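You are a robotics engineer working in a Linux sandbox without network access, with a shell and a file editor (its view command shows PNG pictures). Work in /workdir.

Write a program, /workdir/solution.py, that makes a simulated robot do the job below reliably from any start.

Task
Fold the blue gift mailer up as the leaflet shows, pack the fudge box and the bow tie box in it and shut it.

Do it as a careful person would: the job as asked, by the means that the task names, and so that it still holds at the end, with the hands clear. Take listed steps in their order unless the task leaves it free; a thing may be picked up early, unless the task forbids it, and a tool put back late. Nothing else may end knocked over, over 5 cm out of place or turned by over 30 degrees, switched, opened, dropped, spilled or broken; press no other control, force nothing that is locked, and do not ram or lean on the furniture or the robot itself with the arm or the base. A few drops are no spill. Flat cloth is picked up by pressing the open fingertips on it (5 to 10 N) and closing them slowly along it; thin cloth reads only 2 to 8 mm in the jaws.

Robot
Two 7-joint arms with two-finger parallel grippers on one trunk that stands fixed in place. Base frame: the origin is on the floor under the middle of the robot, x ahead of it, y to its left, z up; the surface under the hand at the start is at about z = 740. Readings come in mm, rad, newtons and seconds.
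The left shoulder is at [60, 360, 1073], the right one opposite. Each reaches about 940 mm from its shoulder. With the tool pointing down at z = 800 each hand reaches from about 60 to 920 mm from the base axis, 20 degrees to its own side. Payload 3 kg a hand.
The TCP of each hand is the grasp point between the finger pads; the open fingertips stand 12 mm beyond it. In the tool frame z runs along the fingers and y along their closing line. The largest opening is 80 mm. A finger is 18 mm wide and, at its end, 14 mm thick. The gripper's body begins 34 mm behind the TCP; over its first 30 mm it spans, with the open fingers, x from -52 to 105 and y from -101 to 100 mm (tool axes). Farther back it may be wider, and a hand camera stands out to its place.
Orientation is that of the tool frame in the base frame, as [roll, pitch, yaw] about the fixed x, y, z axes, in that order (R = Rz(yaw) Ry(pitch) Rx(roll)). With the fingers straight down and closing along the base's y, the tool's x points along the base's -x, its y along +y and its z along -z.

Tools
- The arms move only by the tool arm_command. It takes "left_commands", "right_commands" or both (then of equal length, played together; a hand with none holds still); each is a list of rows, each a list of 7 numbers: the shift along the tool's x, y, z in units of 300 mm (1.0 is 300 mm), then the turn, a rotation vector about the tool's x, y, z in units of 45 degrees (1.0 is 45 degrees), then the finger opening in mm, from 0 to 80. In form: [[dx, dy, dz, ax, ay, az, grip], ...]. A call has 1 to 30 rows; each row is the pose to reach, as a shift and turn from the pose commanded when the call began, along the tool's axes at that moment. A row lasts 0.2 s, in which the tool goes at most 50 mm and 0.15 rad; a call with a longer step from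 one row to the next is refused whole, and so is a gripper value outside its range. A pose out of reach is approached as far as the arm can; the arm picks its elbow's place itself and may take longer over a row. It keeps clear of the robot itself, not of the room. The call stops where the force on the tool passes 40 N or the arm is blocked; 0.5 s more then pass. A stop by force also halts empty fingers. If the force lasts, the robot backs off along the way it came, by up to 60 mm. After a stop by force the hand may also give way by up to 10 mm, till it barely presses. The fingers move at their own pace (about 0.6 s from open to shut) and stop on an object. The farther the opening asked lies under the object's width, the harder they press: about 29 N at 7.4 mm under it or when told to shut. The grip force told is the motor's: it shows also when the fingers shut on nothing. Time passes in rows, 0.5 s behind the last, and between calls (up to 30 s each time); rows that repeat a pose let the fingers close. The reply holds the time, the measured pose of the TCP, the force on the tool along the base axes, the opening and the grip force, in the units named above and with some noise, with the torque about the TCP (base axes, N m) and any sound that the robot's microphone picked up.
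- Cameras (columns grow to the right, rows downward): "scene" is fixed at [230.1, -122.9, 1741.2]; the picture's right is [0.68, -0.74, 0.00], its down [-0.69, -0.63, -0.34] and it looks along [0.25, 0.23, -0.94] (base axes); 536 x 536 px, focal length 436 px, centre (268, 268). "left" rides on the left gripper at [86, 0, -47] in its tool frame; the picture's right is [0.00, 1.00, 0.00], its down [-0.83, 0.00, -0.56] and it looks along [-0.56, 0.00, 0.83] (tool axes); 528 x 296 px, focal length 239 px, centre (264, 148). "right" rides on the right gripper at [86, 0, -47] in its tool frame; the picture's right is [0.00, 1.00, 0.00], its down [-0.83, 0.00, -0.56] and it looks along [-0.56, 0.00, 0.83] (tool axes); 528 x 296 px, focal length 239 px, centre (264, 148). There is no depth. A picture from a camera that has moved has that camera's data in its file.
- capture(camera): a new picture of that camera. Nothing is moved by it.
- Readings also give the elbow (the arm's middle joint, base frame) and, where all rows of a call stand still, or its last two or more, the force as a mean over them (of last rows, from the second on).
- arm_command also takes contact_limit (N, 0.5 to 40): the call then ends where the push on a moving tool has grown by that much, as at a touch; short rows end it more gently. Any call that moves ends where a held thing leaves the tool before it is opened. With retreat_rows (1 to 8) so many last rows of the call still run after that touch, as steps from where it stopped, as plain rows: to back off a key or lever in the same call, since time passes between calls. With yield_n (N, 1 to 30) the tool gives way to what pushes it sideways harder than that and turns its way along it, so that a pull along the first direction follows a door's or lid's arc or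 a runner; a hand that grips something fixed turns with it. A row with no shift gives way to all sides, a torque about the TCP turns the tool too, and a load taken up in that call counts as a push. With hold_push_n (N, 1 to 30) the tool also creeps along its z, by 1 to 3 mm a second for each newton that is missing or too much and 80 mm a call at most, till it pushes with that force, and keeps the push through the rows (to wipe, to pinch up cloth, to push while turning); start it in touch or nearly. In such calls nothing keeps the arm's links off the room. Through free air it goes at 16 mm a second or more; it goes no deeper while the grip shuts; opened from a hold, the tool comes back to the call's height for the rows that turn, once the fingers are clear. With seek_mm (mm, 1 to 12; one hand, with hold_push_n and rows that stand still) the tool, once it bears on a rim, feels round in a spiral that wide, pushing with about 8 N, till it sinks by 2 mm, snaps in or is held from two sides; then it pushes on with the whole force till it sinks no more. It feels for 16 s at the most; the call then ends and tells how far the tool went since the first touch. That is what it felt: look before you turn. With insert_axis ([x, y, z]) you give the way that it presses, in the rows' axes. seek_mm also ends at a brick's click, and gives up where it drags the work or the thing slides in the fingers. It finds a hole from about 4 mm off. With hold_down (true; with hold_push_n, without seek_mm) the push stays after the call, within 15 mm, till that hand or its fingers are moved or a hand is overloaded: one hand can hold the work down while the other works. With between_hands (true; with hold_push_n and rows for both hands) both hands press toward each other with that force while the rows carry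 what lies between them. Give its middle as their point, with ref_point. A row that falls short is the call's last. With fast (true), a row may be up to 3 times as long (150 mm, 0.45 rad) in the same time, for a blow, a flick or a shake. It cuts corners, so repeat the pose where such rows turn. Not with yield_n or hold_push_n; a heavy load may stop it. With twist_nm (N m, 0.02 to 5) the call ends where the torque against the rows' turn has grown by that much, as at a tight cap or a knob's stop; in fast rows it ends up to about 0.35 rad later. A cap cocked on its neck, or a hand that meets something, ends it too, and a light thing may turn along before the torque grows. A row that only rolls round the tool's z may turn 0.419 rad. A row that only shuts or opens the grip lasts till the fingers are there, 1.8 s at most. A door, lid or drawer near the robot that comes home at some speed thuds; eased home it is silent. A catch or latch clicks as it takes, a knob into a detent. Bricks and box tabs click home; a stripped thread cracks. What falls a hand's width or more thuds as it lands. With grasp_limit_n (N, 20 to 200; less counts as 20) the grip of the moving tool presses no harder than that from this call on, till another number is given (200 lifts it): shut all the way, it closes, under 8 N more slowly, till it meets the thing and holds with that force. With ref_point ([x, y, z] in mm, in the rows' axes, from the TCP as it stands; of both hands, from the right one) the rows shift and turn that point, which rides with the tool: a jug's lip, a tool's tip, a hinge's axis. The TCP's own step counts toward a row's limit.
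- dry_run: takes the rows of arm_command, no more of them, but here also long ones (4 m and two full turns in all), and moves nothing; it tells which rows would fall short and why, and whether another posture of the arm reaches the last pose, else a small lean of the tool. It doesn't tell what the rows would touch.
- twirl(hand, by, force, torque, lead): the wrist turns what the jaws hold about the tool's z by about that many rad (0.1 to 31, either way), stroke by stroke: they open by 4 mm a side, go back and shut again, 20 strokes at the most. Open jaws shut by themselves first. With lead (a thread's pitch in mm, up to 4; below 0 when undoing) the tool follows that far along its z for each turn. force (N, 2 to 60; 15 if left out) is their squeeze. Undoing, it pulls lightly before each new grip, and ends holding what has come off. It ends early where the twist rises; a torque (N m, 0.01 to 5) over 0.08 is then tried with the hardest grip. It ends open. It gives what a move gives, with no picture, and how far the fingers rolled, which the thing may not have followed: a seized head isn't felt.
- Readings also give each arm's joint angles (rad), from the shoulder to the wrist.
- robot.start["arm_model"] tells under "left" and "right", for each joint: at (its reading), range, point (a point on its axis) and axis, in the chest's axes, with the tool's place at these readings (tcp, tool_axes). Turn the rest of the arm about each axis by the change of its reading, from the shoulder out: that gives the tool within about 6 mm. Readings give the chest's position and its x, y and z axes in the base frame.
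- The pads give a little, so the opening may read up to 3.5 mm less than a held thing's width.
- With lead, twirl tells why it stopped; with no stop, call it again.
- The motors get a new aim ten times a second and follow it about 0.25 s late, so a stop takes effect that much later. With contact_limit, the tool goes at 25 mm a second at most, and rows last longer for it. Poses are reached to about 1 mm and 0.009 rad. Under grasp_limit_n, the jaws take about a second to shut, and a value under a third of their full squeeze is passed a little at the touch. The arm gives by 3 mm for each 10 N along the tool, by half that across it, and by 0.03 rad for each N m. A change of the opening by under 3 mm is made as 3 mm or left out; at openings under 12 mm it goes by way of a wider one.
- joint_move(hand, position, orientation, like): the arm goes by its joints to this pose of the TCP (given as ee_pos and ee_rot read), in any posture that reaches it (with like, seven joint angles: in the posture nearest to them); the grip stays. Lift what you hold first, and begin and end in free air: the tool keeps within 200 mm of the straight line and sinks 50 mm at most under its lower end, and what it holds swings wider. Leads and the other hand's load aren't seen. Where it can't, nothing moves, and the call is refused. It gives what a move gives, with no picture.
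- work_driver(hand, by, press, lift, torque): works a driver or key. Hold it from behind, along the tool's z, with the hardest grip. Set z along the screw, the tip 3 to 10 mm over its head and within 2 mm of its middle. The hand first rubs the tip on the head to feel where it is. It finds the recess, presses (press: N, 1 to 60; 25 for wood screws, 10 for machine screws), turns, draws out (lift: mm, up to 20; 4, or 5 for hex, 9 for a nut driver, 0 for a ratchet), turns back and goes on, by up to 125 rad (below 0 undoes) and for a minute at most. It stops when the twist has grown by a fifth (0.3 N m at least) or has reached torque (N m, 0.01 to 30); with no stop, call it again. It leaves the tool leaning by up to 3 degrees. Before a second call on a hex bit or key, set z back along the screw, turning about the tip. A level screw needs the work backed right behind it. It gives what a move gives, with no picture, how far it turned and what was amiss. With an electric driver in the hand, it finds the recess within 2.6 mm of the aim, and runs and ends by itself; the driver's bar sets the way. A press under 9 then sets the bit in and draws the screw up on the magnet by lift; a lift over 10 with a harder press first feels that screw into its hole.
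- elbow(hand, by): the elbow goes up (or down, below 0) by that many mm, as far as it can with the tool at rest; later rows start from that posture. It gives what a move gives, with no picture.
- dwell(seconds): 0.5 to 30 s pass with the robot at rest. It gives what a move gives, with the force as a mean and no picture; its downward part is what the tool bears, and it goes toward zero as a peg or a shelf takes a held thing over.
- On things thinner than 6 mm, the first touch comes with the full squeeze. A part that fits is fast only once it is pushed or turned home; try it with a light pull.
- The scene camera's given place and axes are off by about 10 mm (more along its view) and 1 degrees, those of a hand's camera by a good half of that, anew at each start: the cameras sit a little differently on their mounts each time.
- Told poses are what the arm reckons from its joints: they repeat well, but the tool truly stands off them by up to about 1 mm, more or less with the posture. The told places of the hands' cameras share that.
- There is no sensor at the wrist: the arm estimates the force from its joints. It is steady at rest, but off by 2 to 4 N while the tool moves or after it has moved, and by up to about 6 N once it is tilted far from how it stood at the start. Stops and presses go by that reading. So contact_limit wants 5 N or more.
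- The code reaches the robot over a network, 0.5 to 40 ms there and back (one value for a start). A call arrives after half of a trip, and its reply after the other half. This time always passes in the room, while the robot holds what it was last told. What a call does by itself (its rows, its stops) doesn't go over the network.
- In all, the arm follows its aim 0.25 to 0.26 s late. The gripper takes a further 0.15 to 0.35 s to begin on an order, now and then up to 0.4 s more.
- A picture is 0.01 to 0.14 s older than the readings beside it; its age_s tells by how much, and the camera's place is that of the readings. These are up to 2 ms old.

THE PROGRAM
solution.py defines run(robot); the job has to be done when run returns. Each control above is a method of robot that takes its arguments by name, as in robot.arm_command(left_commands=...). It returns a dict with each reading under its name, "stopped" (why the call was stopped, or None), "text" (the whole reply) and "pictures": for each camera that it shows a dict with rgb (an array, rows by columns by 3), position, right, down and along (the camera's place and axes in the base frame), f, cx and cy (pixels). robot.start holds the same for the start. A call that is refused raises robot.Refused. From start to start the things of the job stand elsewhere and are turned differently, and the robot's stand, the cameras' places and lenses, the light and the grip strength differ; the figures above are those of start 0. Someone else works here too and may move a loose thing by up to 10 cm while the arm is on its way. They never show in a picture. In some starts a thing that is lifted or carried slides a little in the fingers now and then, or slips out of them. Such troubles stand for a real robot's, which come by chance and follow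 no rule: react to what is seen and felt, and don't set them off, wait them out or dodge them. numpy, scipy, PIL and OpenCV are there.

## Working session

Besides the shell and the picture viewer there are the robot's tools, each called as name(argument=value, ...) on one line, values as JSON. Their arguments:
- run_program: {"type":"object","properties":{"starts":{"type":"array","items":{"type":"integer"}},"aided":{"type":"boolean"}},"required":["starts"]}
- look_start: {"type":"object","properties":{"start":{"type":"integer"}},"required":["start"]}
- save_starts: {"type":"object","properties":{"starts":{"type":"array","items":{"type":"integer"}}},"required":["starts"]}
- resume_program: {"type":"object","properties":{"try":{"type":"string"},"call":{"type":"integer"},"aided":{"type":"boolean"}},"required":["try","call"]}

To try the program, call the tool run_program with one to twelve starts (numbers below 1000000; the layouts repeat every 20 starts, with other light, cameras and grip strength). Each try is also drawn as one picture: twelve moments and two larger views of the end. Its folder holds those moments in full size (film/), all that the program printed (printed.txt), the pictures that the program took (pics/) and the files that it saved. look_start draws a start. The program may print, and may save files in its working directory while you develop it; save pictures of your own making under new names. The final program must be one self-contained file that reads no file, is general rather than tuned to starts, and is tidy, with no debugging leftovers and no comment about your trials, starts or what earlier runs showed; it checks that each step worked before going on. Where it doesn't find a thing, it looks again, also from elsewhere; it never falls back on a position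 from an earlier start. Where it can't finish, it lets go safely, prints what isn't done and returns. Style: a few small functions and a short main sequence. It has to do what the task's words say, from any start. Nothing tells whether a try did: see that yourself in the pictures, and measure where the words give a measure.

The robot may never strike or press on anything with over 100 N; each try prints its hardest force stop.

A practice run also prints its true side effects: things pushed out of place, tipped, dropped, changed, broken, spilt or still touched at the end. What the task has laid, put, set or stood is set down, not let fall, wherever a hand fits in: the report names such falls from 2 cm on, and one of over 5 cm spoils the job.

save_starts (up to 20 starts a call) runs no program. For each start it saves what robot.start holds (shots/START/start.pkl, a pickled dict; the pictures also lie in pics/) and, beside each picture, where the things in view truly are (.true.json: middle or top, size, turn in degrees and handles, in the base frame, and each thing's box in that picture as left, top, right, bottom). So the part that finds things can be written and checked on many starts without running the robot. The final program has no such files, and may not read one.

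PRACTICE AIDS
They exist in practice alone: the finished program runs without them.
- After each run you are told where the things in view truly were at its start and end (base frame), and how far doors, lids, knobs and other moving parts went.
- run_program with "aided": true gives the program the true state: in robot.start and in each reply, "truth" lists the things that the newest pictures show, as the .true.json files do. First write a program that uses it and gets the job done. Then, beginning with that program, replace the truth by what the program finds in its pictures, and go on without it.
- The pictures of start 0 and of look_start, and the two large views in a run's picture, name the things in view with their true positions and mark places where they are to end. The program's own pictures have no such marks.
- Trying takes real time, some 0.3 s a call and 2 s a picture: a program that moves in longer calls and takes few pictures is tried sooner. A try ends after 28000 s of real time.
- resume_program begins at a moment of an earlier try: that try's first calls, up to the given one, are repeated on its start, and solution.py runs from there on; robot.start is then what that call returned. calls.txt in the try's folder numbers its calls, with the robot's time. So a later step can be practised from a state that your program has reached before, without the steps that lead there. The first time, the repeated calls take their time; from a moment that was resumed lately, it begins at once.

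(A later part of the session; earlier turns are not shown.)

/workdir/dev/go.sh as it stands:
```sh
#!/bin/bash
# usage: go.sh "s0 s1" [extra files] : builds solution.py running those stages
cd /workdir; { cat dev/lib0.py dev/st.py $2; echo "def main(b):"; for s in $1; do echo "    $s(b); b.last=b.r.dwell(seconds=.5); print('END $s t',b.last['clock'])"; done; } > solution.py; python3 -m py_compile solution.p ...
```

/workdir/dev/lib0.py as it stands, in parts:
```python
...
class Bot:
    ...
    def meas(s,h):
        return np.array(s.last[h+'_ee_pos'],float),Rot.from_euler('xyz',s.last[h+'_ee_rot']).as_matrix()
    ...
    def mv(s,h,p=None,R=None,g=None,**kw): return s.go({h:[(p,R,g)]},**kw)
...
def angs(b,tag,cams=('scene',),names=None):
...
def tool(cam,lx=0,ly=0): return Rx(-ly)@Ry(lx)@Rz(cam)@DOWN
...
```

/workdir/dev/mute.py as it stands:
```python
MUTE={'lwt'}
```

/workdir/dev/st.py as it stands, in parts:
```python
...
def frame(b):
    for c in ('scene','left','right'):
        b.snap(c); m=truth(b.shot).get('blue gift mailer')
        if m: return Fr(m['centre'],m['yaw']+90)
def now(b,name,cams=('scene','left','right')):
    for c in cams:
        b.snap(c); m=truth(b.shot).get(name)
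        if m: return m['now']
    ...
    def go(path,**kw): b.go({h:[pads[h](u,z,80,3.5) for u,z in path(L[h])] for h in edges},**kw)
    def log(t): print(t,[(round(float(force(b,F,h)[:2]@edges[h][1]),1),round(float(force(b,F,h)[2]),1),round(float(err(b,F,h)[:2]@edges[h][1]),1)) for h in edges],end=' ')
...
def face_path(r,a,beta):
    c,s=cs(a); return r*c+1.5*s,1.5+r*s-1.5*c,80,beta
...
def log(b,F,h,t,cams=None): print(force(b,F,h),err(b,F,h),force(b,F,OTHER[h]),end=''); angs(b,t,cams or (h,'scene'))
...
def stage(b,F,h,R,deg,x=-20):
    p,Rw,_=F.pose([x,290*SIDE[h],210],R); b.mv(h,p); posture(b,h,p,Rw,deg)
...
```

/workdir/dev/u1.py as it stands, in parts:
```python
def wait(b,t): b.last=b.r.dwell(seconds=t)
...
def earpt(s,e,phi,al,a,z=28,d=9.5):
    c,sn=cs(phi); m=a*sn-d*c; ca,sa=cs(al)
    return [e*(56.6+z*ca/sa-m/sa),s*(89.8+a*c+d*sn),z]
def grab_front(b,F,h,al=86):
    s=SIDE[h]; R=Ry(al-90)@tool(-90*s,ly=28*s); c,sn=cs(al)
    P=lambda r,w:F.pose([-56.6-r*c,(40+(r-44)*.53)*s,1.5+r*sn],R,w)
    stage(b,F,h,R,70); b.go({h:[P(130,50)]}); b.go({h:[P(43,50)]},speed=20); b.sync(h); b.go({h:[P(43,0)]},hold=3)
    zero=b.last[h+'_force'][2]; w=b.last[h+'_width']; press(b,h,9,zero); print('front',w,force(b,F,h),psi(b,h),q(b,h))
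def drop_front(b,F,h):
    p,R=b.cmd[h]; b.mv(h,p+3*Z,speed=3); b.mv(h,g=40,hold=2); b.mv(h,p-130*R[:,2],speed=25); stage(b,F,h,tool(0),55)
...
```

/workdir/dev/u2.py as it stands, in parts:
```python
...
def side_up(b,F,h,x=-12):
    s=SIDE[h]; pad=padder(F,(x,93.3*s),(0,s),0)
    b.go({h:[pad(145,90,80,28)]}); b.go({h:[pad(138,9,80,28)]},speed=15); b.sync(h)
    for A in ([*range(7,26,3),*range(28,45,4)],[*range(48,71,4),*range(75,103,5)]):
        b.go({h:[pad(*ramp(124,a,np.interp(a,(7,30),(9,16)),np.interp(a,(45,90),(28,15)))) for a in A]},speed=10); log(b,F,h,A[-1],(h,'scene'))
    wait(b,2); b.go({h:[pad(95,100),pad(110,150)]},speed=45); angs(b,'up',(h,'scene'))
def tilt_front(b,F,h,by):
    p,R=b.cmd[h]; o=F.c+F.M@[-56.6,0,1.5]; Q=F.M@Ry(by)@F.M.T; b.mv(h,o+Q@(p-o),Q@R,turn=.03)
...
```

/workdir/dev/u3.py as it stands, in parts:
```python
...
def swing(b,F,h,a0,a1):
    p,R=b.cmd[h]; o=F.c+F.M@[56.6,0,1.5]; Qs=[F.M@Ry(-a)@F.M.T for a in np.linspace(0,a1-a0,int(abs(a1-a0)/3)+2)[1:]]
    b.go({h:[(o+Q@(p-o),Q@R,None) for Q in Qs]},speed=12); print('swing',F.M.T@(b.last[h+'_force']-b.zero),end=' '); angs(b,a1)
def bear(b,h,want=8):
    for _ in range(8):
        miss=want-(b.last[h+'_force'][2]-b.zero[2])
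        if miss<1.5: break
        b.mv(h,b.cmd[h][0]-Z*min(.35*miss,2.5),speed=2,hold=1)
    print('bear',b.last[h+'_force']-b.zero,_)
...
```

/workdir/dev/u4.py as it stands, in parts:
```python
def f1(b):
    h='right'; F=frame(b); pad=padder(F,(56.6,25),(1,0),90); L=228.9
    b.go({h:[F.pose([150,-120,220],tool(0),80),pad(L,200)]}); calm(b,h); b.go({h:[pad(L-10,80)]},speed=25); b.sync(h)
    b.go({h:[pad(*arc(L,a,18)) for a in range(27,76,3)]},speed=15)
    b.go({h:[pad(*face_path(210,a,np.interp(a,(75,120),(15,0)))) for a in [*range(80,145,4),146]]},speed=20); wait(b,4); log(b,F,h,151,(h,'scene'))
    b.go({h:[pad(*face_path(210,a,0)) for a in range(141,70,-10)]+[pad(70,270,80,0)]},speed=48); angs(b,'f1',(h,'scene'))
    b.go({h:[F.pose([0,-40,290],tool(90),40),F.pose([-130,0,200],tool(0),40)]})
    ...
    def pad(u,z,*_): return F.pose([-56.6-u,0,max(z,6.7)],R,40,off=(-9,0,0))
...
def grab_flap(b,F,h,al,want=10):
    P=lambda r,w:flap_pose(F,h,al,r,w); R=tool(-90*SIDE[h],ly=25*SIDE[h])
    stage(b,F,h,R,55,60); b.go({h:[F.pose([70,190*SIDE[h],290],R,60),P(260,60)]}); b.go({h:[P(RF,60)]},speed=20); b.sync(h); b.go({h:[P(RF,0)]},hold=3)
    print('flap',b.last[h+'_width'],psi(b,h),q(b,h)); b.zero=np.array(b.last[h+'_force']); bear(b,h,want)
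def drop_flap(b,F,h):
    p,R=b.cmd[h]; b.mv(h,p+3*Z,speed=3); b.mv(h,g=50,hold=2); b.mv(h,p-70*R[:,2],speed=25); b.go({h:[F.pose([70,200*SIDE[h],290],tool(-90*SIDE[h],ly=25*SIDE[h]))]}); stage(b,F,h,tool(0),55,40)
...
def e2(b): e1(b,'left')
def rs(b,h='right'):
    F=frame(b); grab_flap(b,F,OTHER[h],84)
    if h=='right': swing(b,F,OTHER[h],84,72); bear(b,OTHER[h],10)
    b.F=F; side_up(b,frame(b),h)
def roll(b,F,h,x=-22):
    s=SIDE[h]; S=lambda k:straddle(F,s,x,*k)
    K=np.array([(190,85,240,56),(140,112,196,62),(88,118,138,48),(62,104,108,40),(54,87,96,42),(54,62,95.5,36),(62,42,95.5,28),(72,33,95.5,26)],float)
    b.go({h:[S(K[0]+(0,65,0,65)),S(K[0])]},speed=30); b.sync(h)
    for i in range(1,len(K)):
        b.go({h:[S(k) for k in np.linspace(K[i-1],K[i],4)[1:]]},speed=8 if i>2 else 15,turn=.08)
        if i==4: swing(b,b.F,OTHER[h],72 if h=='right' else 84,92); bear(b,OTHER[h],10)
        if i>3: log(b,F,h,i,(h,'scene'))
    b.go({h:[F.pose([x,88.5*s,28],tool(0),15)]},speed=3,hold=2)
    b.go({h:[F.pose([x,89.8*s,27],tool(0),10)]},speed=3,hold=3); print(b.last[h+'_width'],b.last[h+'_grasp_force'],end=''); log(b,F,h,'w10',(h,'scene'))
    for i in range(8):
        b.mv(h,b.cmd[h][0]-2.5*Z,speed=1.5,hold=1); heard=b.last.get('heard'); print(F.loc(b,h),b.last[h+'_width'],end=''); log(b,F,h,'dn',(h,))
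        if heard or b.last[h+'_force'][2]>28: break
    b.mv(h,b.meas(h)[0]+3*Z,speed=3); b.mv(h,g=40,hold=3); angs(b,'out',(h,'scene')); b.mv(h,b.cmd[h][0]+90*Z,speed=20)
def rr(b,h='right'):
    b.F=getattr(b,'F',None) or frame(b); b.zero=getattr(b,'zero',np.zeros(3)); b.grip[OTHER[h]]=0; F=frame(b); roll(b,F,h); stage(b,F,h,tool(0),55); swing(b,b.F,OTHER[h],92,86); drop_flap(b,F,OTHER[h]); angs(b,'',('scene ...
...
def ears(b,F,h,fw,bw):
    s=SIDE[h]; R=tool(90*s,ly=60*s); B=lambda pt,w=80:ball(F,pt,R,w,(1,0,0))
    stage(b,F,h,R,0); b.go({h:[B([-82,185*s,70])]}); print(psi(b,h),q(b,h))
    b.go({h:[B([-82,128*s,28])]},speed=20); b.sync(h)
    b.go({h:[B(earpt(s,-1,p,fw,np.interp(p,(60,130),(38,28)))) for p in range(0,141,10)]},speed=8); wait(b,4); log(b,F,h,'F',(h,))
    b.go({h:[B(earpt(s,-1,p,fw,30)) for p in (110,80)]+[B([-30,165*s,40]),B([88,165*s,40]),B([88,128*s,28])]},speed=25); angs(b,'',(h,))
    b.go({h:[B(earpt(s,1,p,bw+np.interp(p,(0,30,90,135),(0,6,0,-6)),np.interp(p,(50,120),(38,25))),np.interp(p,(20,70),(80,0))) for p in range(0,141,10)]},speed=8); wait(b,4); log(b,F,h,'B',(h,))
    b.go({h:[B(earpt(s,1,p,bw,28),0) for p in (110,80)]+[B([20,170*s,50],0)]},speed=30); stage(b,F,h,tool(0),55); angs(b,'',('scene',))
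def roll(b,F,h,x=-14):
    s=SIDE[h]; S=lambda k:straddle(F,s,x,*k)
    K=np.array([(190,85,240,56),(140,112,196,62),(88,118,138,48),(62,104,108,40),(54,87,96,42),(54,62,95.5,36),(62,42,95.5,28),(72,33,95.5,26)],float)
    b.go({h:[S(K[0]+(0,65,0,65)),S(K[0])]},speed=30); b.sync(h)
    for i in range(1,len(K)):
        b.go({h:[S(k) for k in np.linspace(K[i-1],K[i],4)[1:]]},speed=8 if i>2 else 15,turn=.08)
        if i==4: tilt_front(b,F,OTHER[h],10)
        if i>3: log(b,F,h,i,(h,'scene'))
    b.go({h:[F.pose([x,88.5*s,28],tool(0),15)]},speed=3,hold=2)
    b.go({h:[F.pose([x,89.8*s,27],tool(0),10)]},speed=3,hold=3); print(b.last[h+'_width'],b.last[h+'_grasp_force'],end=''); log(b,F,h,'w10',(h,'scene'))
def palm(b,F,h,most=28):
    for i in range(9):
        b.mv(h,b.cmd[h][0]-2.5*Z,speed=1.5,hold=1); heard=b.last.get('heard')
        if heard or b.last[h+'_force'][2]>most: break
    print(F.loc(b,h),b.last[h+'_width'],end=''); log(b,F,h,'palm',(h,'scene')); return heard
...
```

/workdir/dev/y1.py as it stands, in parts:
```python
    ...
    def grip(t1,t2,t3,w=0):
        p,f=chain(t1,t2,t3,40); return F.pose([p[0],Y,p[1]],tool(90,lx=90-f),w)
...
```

```bash
cd /workdir; head -18 runs/062*/printed.txt | cut -c1-190; grep dwell runs/062*/calls.txt | tail -12 | tr '\n' ';'
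```

```text
front 2.9 [1.2 0.5 8.9] 54 [-0.76, 1.06, 1.05, 2.46, -1.88, 0.38, 0.17]
2 [-0.02, 0.2, 0.17, 2.86, 1.71, 1.0, 0.09]
[ 1.8  1.4 -2.1] [ 0.  -0.5  0.4] [2.3 1.2 9.3]F ([462.0, 2.0, 742.0], -92.0, 0) bw=74 fw=83 lbe=-1 lfe=-1 l=1 rbe=-1 rfe=143
 ([462.0, 2.0, 742.0], -92.0, 0) bw=74 fw=83 lbe=-1 lfe=-1 l=1 rbe=-1 rfe=82 rlw=15
[-0.8  0.4 -2.1] [ 0.2 -0.7  0.1] [0.5 3.1 9.3]B ([463.0, 3.0, 742.0], -91.0, 0) bw=68 fw=83 lbe=-1 lfe=-1 rbe=139 rfe=82 rlw=14
 ([462.0, 2.0, 742.0], -92.0, 0) bw=68 fw=83 lbe=-1 lfe=-1 rbe=80 rfe=82
END e1 t 216.5
front 2.9 [0.9 0.9 6.2] 69 [-0.87, 1.29, 1.14, 2.49, -1.97, 0.62, 0.19]
6 [-0.35, 0.24, 0.44, 2.81, 1.53, 0.94, 0.14]
[ 1.6 -0.4 -0.7] [0.3 0.6 0.1] [0.6 1.1 6.3]F ([462.0, 2.0, 741.0], -92.0, 0) bw=68 fw=83 lbe=-1 lfe=142 rbe=80 rfe=82
 ([462.0, 2.0, 741.0], -92.0, 0) bw=68 fw=83 lbe=-1 lfe=82 rbe=80 rfe=82
[ 7.8 12.   0.6] [3.9 6.5 0.2] [ -5.9 -10.    8.7]B ([465.0, -20.0, 742.0], -107.0, 1) bw=92 fw=89 lbe=69 lfe=83 rbe=80 rfe=82
STOP stopped in row 3 (left hand): the held thing left the tool; the commanded pose is now the measured one
 ([462.0, 1.0, 742.0], -92.0, 0) bw=71 fw=83 lbe=43 lfe=80 rbe=79 rfe=82 rlw=14
END e2 t 274.1
p [(9.8, 3.9, 2.1), (6.9, 5.7, 2.9)] 48 [(7.5, 4.7, 1.9), (8.0, 6.3, 2.6)]  ([462.0, 1.0, 741.0], -92.0, 0) fw=81 lbe=43 lfe=80 liw=36 lwt=12 rbe=79 rfe=82 riw=35 rlw=14 rwt=11
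sq ([462.0, 0.0, 742.0], -92.0, 0) fw=81 lbe=43 lfe=80 liw=14 rbe=79 rfe=82 riw=14 rlw=14
END sq t 287.2
109 161.1 s dwell;124 185.7 s dwell;129 197.5 s dwell;140 216.5 s dwell;155 243.8 s dwell;160 255.6 s dwell;171 274.1 s dwell;183 287.2 s dwell;200 309.2 s dwell;204 311.8 s dwell;227 330.1 s dwell;273 381.1 s dwell;
```

```bash
cd /workdir
python3 - <<'E'
s=open('/workdir/dev/u4.py').read()
old=s[s.rindex("    b.go({h:[B(earpt(s,1,p,bw+np.interp(p,(0,30,90,135),(0,6,0,-6))"):]
old=old[:old.index('\n')+1]
new='''    P=lambda p,w:B(earpt(s,1,p,bw+np.interp(p,(0,30,90,135),(0,6,0,-6)),np.interp(p,(50,120),(38,25))),w)
    b.go({h:[P(p,np.interp(p,(20,90),(80,34))) for p in range(0,91,10)]+[P(100,w) for w in (26,18,10,4)]},speed=6,hold=2); log(b,F,h,'B',(h,))
    b.go({h:[P(p,4) for p in range(110,141,10)]},speed=8); wait(b,4); log(b,F,h,'B',(h,))
'''
s=s.replace(old,new).replace("B(earpt(s,1,p,bw,28),0) for p in (110,80)]+[B([20,170*s,50],0)]","B(earpt(s,1,p,bw,28),4) for p in (110,80)]+[B([20,170*s,50],4)]")
s=s.replace("if i==4: tilt_front(b,F,OTHER[h],10)","if i==3: swing(b,b.F,OTHER[h],86,94); bear(b,OTHER[h],10)")
s+='''
def rs(b,h='right'):
    F=frame(b); grab_flap(b,F,OTHER[h],now(b,'back wall')); swing(b,F,OTHER[h],round(now(b,'back wall')+.7*now(b,'lid')),86); bear(b,OTHER[h],10); side_up(b,frame(b),h)
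def rr(b,h='right'):
    b.zero=getattr(b,'zero',np.zeros(3)); b.grip[OTHER[h]]=0; F=b.F=frame(b); roll(b,F,h)
def rc(b,h='right'):
    o=OTHER[h]; F=frame(b); b.grip[o]=0; b.mv(h,g=8,hold=3); print(b.last[h+'_width'],b.last[h+'_grasp_force']); ok=palm(b,F,h,24)
    if not ok: b.mv(h,g=12,hold=2); ok=b.last.get('heard') or palm(b,F,h,30)
    if not ok:
        b.mv(h,b.cmd[h][0]+5*Z,speed=2); b.mv(h,g=7,hold=3); drop_flap(b,F,o); F=frame(b); grab_front(b,F,o,82); tilt_front(b,F,o,10); log(b,F,h,'tilt',(h,'scene'))
        ok=palm(b,F,h,26)
        if not ok: b.mv(h,g=12,hold=2); ok=b.last.get('heard') or palm(b,F,h,31)
        drop_front(b,F,o)
    else: swing(b,F,o,94,88); drop_flap(b,F,o)
    b.mv(h,b.meas(h)[0]+3*Z,speed=3); b.mv(h,g=40,hold=3); b.mv(h,b.cmd[h][0]+90*Z,speed=20); stage(b,F,h,tool(0),55); angs(b,'out',(h,'scene'))
def ls(b): rs(b,'left')
def lr(b): rr(b,'left')
def lc(b): rc(b,'left')
'''
open('/workdir/dev/u4.py','w').write(s)
E
dev/go.sh "e2 sq rs rr rc ls lr lc" "dev/u1.py dev/u2.py dev/u3.py dev/u4.py"
```

```text
(no output)
```

resume_program(try="062_start12", call=140, aided=true)

```text
start 12: the program crashed; ended at 296 s after 51 calls; force stops 0; side effects: none; picture: runs/063_start12/film.png
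truly, at the start (base frame, mm): blue gift mailer middle [453.0, 1.0, 741.0], turned -92.0 degrees; fudge box middle [481.0, -343.0, 749.0], turned 102.0 degrees; blue gift mailer inside top [457.0, 1.0, 743.0], turned -92.0 degrees; bow tie box middle [493.0, 328.0, 749.0], turned 135.0 degrees; blue gift mailer left inner wall middle [459.0, 195.0, 741.0], turned to 0.0 degrees (shut 90.0, open 0.0); blue gift mailer left back ear middle [543.0, 114.0, 741.0], turned to 0.0 degrees (shut 90.0, open 0.0); blue gift mailer left wall top middle [458.0, 161.0, 741.0], turned to 0.0 degrees (shut 90.0, open 0.0); blue gift mailer left outer wall middle [457.0, 126.0, 741.0], turned to -0.0 degrees (shut 90.0, open 0.0); blue gift mailer right inner wall middle [448.0, -193.0, 741.0], turned to 0.0 degrees (shut 90.0, open 0.0); blue gift mailer left lid wing middle [631.0, 101.0, 741.0], turned to 0.0 degrees (shut 90.0, open 0.0); blue gift mailer right lid wing middle [625.0, -109.0, 741.0], turned to 0.0 degrees (shut 90.0, open 0.0); blue gift mailer right back ear middle [537.0, -116.0, 741.0], turned to 0.0 degrees (shut 90.0, open 0.0); blue gift mailer right wall top middle [449.0, -159.0, 741.0], turned to 0.0 degrees (shut 90.0, open 0.0); blue gift mailer right outer wall middle [450.0, -124.0, 741.0], turned to -0.0 degrees (shut 90.0, open 0.0); blue gift mailer left front ear middle [370.0, 118.0, 741.0], turned to -0.0 degrees (shut 90.0, open 0.0); blue gift mailer back wall middle [541.0, -1.0, 741.0], turned to -0.0 degrees (shut 90.0, open 0.0)
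truly, at the end (base frame, mm): blue gift mailer middle [463.0, 3.0, 741.0], turned -92.0 degrees; fudge box middle [481.0, -343.0, 749.0], turned 102.0 degrees; blue gift mailer inside top [467.0, 3.0, 743.0], turned -92.0 degrees; bow tie box middle [493.0, 328.0, 749.0], turned 135.0 degrees; blue gift mailer right inner wall middle [456.0, -190.0, 749.0], turned to 14.0 degrees (shut 90.0, open 0.0); blue gift mailer right wall top middle [457.0, -157.0, 742.0], turned to -0.4 degrees (shut 90.0, open 0.0); blue gift mailer right outer wall middle [458.0, -122.0, 742.0], turned to 0.1 degrees (shut 90.0, open 0.0); blue gift mailer right front ear middle [423.0, -89.0, 775.0], turned to 82.4 degrees (shut 90.0, open 0.0); blue gift mailer right back ear middle [510.0, -93.0, 780.0], turned to 79.7 degrees (shut 90.0, open 0.0); blue gift mailer right lid wing middle [571.0, -106.0, 846.0], turned to 14.1 degrees (shut 90.0, open 0.0); blue gift mailer front wall middle [402.0, 5.0, 772.0], turned to 81.2 degrees (shut 90.0, open 0.0); blue gift mailer back wall middle [535.0, 0.0, 769.0], turned to 59.3 degrees (shut 90.0, open 0.0); blue gift mailer lid middle [579.0, -1.0, 843.0], turned to 0.0 degrees (shut 90.0, open 0.0); blue gift mailer left lid wing middle [583.0, 104.0, 843.0], turned to 0.2 degrees (shut 90.0, open 0.0); blue gift mailer left inner wall middle [469.0, 196.0, 749.0], turned to 13.8 degrees (shut 90.0, open 0.0); blue gift mailer left wall top middle [468.0, 163.0, 742.0], turned to -0.6 degrees (shut 90.0, open 0.0)
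truly, parts that move: blue gift mailer left inner wall turns from 90 (shut) to 0 (open) degrees: 0 at the start, 0 to 35 on the way, 13.8 at the end; blue gift mailer left back ear turns from 90 (shut) to 0 (open) degrees: 0 at the start, -1.2 to 139.7 on the way, 80 at the end; blue gift mailer left wall top turns from 90 (shut) to 0 (open) degrees: 0 at the start, -0.6 to 12 on the way, -0.6 at the end; blue gift mailer left outer wall turns from 90 (shut) to 0 (open) degrees: -0 at the start, -0 to 0.1 on the way, 0.1 at the end; blue gift mailer right inner wall turns from 90 (shut) to 0 (open) degrees: 0 at the start, 0 to 35.4 on the way, 14 at the end; blue gift mailer left lid wing turns from 90 (shut) to 0 (open) degrees: 0 at the start, 0 to 0.2 on the way, 0.2 at the end; blue gift mailer right lid wing turns from 90 (shut) to 0 (open) degrees: 0 at the start, 0 to 15.4 on the way, 14.1 at the end; blue gift mailer right back ear turns from 90 (shut) to 0 (open) degrees: 0 at the start, -1.2 to 139.9 on the way, 79.7 at the end
 ([463.0, 2.0, 741.0], -92.0, 0) bw=68 fw=82 lbe=-1 lfe=142 rbe=80 rfe=82
 ([463.0, 2.0, 741.0], -92.0, 0) bw=68 fw=82 lbe=-1 lfe=82 rbe=80 rfe=82
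[0.5 1.1 0.4] [ 0.2  0.6 -0.1] [0.3 0.9 6.4]B ([463.0, 2.0, 741.0], -92.0, 0) bw=62 fw=82 lbe=103 lfe=82 rbe=80 rfe=82
[1.8 0.1 0. ] [ 0.6  1.2 -0.2] [0.5 1.  6.6]B ([464.0, 1.0, 741.0], -93.0, 0) bw=59 fw=82 lbe=140 lfe=82 rbe=80 rfe=82
 ([462.0, 2.0, 741.0], -92.0, 0) bw=59 fw=83 lbe=80 lfe=82 rbe=80 rfe=82 rlw=14
END e2 t 278.1
p [(7.2, 3.2, 3.1), (6.1, 4.3, 2.1)] 48 [(7.4, 3.0, 2.8), (7.2, 5.4, 1.7)]  ([463.0, 2.0, 741.0], -92.0, 0) fw=81 lbe=80 lfe=82 liw=35 lwt=12 rbe=80 rfe=82 riw=35 rlw=14 rwt=11
sq ([463.0, 3.0, 741.0], -92.0, 0) lbe=80 lfe=82 liw=14 lwt=-1 rbe=80 rfe=82 riw=14 rlw=14
END sq t 291.1
AttributeError: 'NoneType' object has no attribute 'radians'

The above exception was the direct cause of the following exception:

Traceback (most recent call last):
  File "solution.py", line 110, in run
    try: main(Bot(robot))
         ~~~~^^^^^^^^^^^^
  File "solution.py", line 482, in main
    rs(b); b.last=b.r.dwell(seconds=.5); print('END rs t',b.last['clock'])
    ~~^^^
  File "solution.py", line 463, in rs
    F=frame(b); grab_flap(b,F,OTHER[h],now(b,'back wall')); swing(b,F,OTHER[h],round(now(b,'back wall')+.7*now(b,'lid')),86); bear(b,OTHER[h],10); side_up(b,frame(b),h)
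                ~~~~~~~~~^^^^^^^^^^^^^^^^^^^^^^^^^^^^^^^^^
  File "solution.py", line 376, in grab_flap
    stage(b,F,h,R,55,60); b.go({h:[F.pose([70,190*SIDE[h],290],R,60),P(260,60)]}); b.go({h:[P(RF,60)]},speed=20); b.sync(h); b.go({h:[P(RF,0)]},hold=3)
                                                                     ~^^^^^^^^
  File "solution.py", line 375, in <lambda>
    P=lambda r,w:flap_pose(F,h,al,r,w); R=tool(-90*SIDE[h],ly=25*SIDE[h])
                 ~~~~~~~~~^^^^^^^^^^^^
  File "solution.py", line 326, in flap_pose
    s=SIDE[h]; c,sn=cs(al); return F.pose([56.6+r*c,(35+(r-RF)*.47)*s,1.5+r*sn],Ry(90-al)@tool(-90*s,ly=25*s),w)
                    ~~^^^^
  File "solution.py", line 97, in cs
    def cs(a): return np.cos(np.radians(a)),np.sin(np.radians(a))
                             ~~~~~~~~~~^^^
TypeError: loop of ufunc does not support argument 0 of type NoneType which has no callable radians method
```

```bash
cd /workdir
cat >> dev/u4.py <<'E'
def rs(b,h='right'):
    F=frame(b); a=now(b,'back wall') or (59 if h=='right' else 88); grab_flap(b,F,OTHER[h],a); swing(b,F,OTHER[h],a,88); bear(b,OTHER[h],10); side_up(b,frame(b),h)
E
sed -i 's/swing(b,b.F,OTHER\[h\],86,94)/swing(b,b.F,OTHER[h],88,95)/' dev/u4.py
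dev/go.sh "rs rr rc ls lr lc" "dev/u1.py dev/u2.py dev/u3.py dev/u4.py dev/mute.py"; grep dwell runs/063*/calls.txt | tail -2
```

```text
173 278.1 s dwell
185 291.1 s dwell
```

resume_program(try="063_start12", call=185, aided=true)

```text
start 12: the program ran to its end; ended at 342 s after 51 calls; force stops 0; side effects: post box flap is still touched; post box right side is still touched; post box right inner is still touched; picture: runs/064_start12/film.png
truly, at the start (base frame, mm): blue gift mailer middle [453.0, 1.0, 741.0], turned -92.0 degrees; fudge box middle [481.0, -343.0, 749.0], turned 102.0 degrees; blue gift mailer inside top [457.0, 1.0, 743.0], turned -92.0 degrees; bow tie box middle [493.0, 328.0, 749.0], turned 135.0 degrees; blue gift mailer left inner wall middle [459.0, 195.0, 741.0], turned to 0.0 degrees (shut 90.0, open 0.0); blue gift mailer left back ear middle [543.0, 114.0, 741.0], turned to 0.0 degrees (shut 90.0, open 0.0); blue gift mailer left wall top middle [458.0, 161.0, 741.0], turned to 0.0 degrees (shut 90.0, open 0.0); blue gift mailer left outer wall middle [457.0, 126.0, 741.0], turned to -0.0 degrees (shut 90.0, open 0.0); blue gift mailer right inner wall middle [448.0, -193.0, 741.0], turned to 0.0 degrees (shut 90.0, open 0.0); blue gift mailer left lid wing middle [631.0, 101.0, 741.0], turned to 0.0 degrees (shut 90.0, open 0.0); blue gift mailer right lid wing middle [625.0, -109.0, 741.0], turned to 0.0 degrees (shut 90.0, open 0.0); blue gift mailer right back ear middle [537.0, -116.0, 741.0], turned to 0.0 degrees (shut 90.0, open 0.0); blue gift mailer right wall top middle [449.0, -159.0, 741.0], turned to 0.0 degrees (shut 90.0, open 0.0); blue gift mailer right outer wall middle [450.0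, -124.0, 741.0], turned to -0.0 degrees (shut 90.0, open 0.0); blue gift mailer left front ear middle [370.0, 118.0, 741.0], turned to -0.0 degrees (shut 90.0, open 0.0); blue gift mailer back wall middle [541.0, -1.0, 741.0], turned to -0.0 degrees (shut 90.0, open 0.0)
truly, at the end (base frame, mm): blue gift mailer middle [430.0, 5.0, 741.0], turned -92.0 degrees; fudge box middle [481.0, -343.0, 749.0], turned 102.0 degrees; blue gift mailer inside top [434.0, 5.0, 743.0], turned -92.0 degrees; bow tie box middle [493.0, 328.0, 749.0], turned 135.0 degrees; blue gift mailer right inner wall middle [427.0, -67.0, 785.0], turned to 112.2 degrees (shut 90.0, open 0.0); blue gift mailer right wall top middle [427.0, -87.0, 808.0], turned to 32.1 degrees (shut 90.0, open 0.0); blue gift mailer right outer wall middle [427.0, -88.0, 773.0], turned to 89.7 degrees (shut 90.0, open 0.0); blue gift mailer right front ear middle [389.0, -84.0, 776.0], turned to 89.5 degrees (shut 90.0, open 0.0); blue gift mailer tuck flap middle [513.0, 2.0, 938.0], turned to 8.7 degrees (shut 90.0, open 0.0); blue gift mailer front wall middle [368.0, 7.0, 772.0], turned to 78.7 degrees (shut 90.0, open 0.0); blue gift mailer lid middle [513.0, 2.0, 855.0], turned to 18.0 degrees (shut 90.0, open 0.0); blue gift mailer right lid wing middle [503.0, -102.0, 856.0], turned to 14.1 degrees (shut 90.0, open 0.0); blue gift mailer back wall middle [498.0, 2.0, 771.0], turned to 68.7 degrees (shut 90.0, open 0.0); blue gift mailer left front ear middle [396.0, 100.0, 776.0], turned to 81.8 degrees (shut 90.0, open 0.0); blue gift mailer left back ear middle [478.0, 98.0, 779.0], turned to 80.0 degrees (shut 90.0, open 0.0); blue gift mailer left outer wall middle [435.0, 130.0, 742.0], turned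 to 0.5 degrees (shut 90.0, open 0.0)
truly, parts that move: blue gift mailer left inner wall turns from 90 (shut) to 0 (open) degrees: 0 at the start, 0 to 35 on the way, 13.8 at the end; blue gift mailer left back ear turns from 90 (shut) to 0 (open) degrees: 0 at the start, -1.2 to 139.7 on the way, 80 at the end; blue gift mailer left wall top turns from 90 (shut) to 0 (open) degrees: 0 at the start, -0.6 to 12 on the way, -0.6 at the end; blue gift mailer left outer wall turns from 90 (shut) to 0 (open) degrees: -0 at the start, -0 to 0.5 on the way, 0.5 at the end; blue gift mailer right inner wall turns from 90 (shut) to 0 (open) degrees: 0 at the start, 0 to 112.2 on the way, 112.2 at the end; blue gift mailer left lid wing turns from 90 (shut) to 0 (open) degrees: 0 at the start, 0 to 0.2 on the way, 0.2 at the end; blue gift mailer right lid wing turns from 90 (shut) to 0 (open) degrees: 0 at the start, 0 to 14.1 on the way, 14.1 at the end; blue gift mailer right back ear turns from 90 (shut) to 0 (open) degrees: 0 at the start, 0 to 100.8 on the way, 100.8 at the end
flap 2.9 57 [-0.43, 1.14, 1.18, 1.45, -0.37, 1.35, -0.82]
bear [2.7 0.6 3.6] 7
swing [ 6.1 -0.5 19.3] 88 ([431.0, 5.0, 742.0], -92.0, 0) bw=65 fw=81 lbe=80 lfe=82 l=12 rbe=80 rfe=82 riw=14 rlw=14 tf=10
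bear [ 6.1 -0.7 19.3] 0
[ 0.7  0.7 -1.4] [0.3 0.  0.3] [ 5.5 -0.1 14.6]44 ([431.0, 5.0, 742.0], -92.0, 0) bw=65 fw=81 lbe=80 l=14 rbe=80 rfe=82 riw=27 rlw=14 row=26 rwt=9 tf=10
[ 0.2 -0.3  0.2] [ 0.6 -0.5  0. ] [ 5.5 -1.3 15.3]100 ([431.0, 5.0, 742.0], -92.0, 0) bw=64 fw=80 lbe=80 lfe=82 l=14 rbe=88 rfe=89 riw=25 rlw=14 row=87 rwt=8 tf=10
up ([431.0, 5.0, 742.0], -92.0, 0) bw=64 fw=80 lbe=80 l=14 rbe=80 rfe=82 riw=16 rlw=14 row=45 rwt=1 tf=10
END rs t 327.4
swing [ 2.2  3.4 18.9] 95 ([430.0, 5.0, 741.0], -92.0, 0) bw=69 fw=79 lbe=80 l=17 rbe=98 rfe=105 riw=33 rlw=14 row=93 rwt=14 tf=9
bear [ 2.3  3.3 18.9] 0
[ 0.7 -1.   0.3] [ 1.  -0.8  0.4] [ 2.9  2.6 15.1]4 ([430.0, 5.0, 741.0], -92.0, 0) bw=69 fw=79 lbe=80 lfe=82 l=18 rfe=108 riw=42 rlw=14 row=94 rwt=31 tf=9
[-0.4  2.2  3. ] [-0.1  0.5  0.9] [ 2.5  2.2 14.2]5 ([430.0, 5.0, 741.0], -92.0, 0) bw=69 fw=79 lbe=80 lfe=82 l=18 rfe=93 riw=74 rlw=14 row=91 rwt=45 tf=9
[ 0.4  1.2 24.3] [0.  2.2 9.3] [ 2.2  2.3 13.9]6 ([430.0, 5.0, 741.0], -92.0, 0) bw=69 fw=79 lbe=80 lfe=82 l=18 rfe=90 riw=102 rlw=14 row=90 rwt=34 tf=9
SHORT right [ 0.1  5.9 12.7] 0.04 [1.2, 7.2, 31.6] [-0.768, 1.124, 1.237, 2.429, -1.513, 0.948, 1.607]
every row is in reach
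halted
```

```bash
cd /workdir
python3 - <<'E'
s=open('/workdir/dev/u4.py').read()
old="b.go({h:[pad(*face_path(210,a,0)) for a in range(141,70,-10)]+[pad(70,270,80,0)]},speed=48); angs(b,'f1',(h,'scene'))"
assert old in s
s=s.replace(old,"b.mv(h,b.cmd[h][0]+140*Z,speed=140,fast=True,hold=1); angs(b,'f1',(h,'scene'))").replace("[*range(80,145,4),146]","[*range(80,145,4),147]")
open('/workdir/dev/u4.py','w').write(s)
E
echo "MUTE={'lwt','lbe','lfe','rbe','rfe','liw','low','row','rwt','riw'}
def log(b,F,h,t,cams=None): print(force(b,F,h).round().astype(int),end=''); angs(b,t,cams or (h,'scene'))" > dev/mute2.py
dev/go.sh "w1 w2 f1 f2" "dev/u1.py dev/u2.py dev/u3.py dev/u4.py dev/mute2.py"
```

```text
(no output)
```

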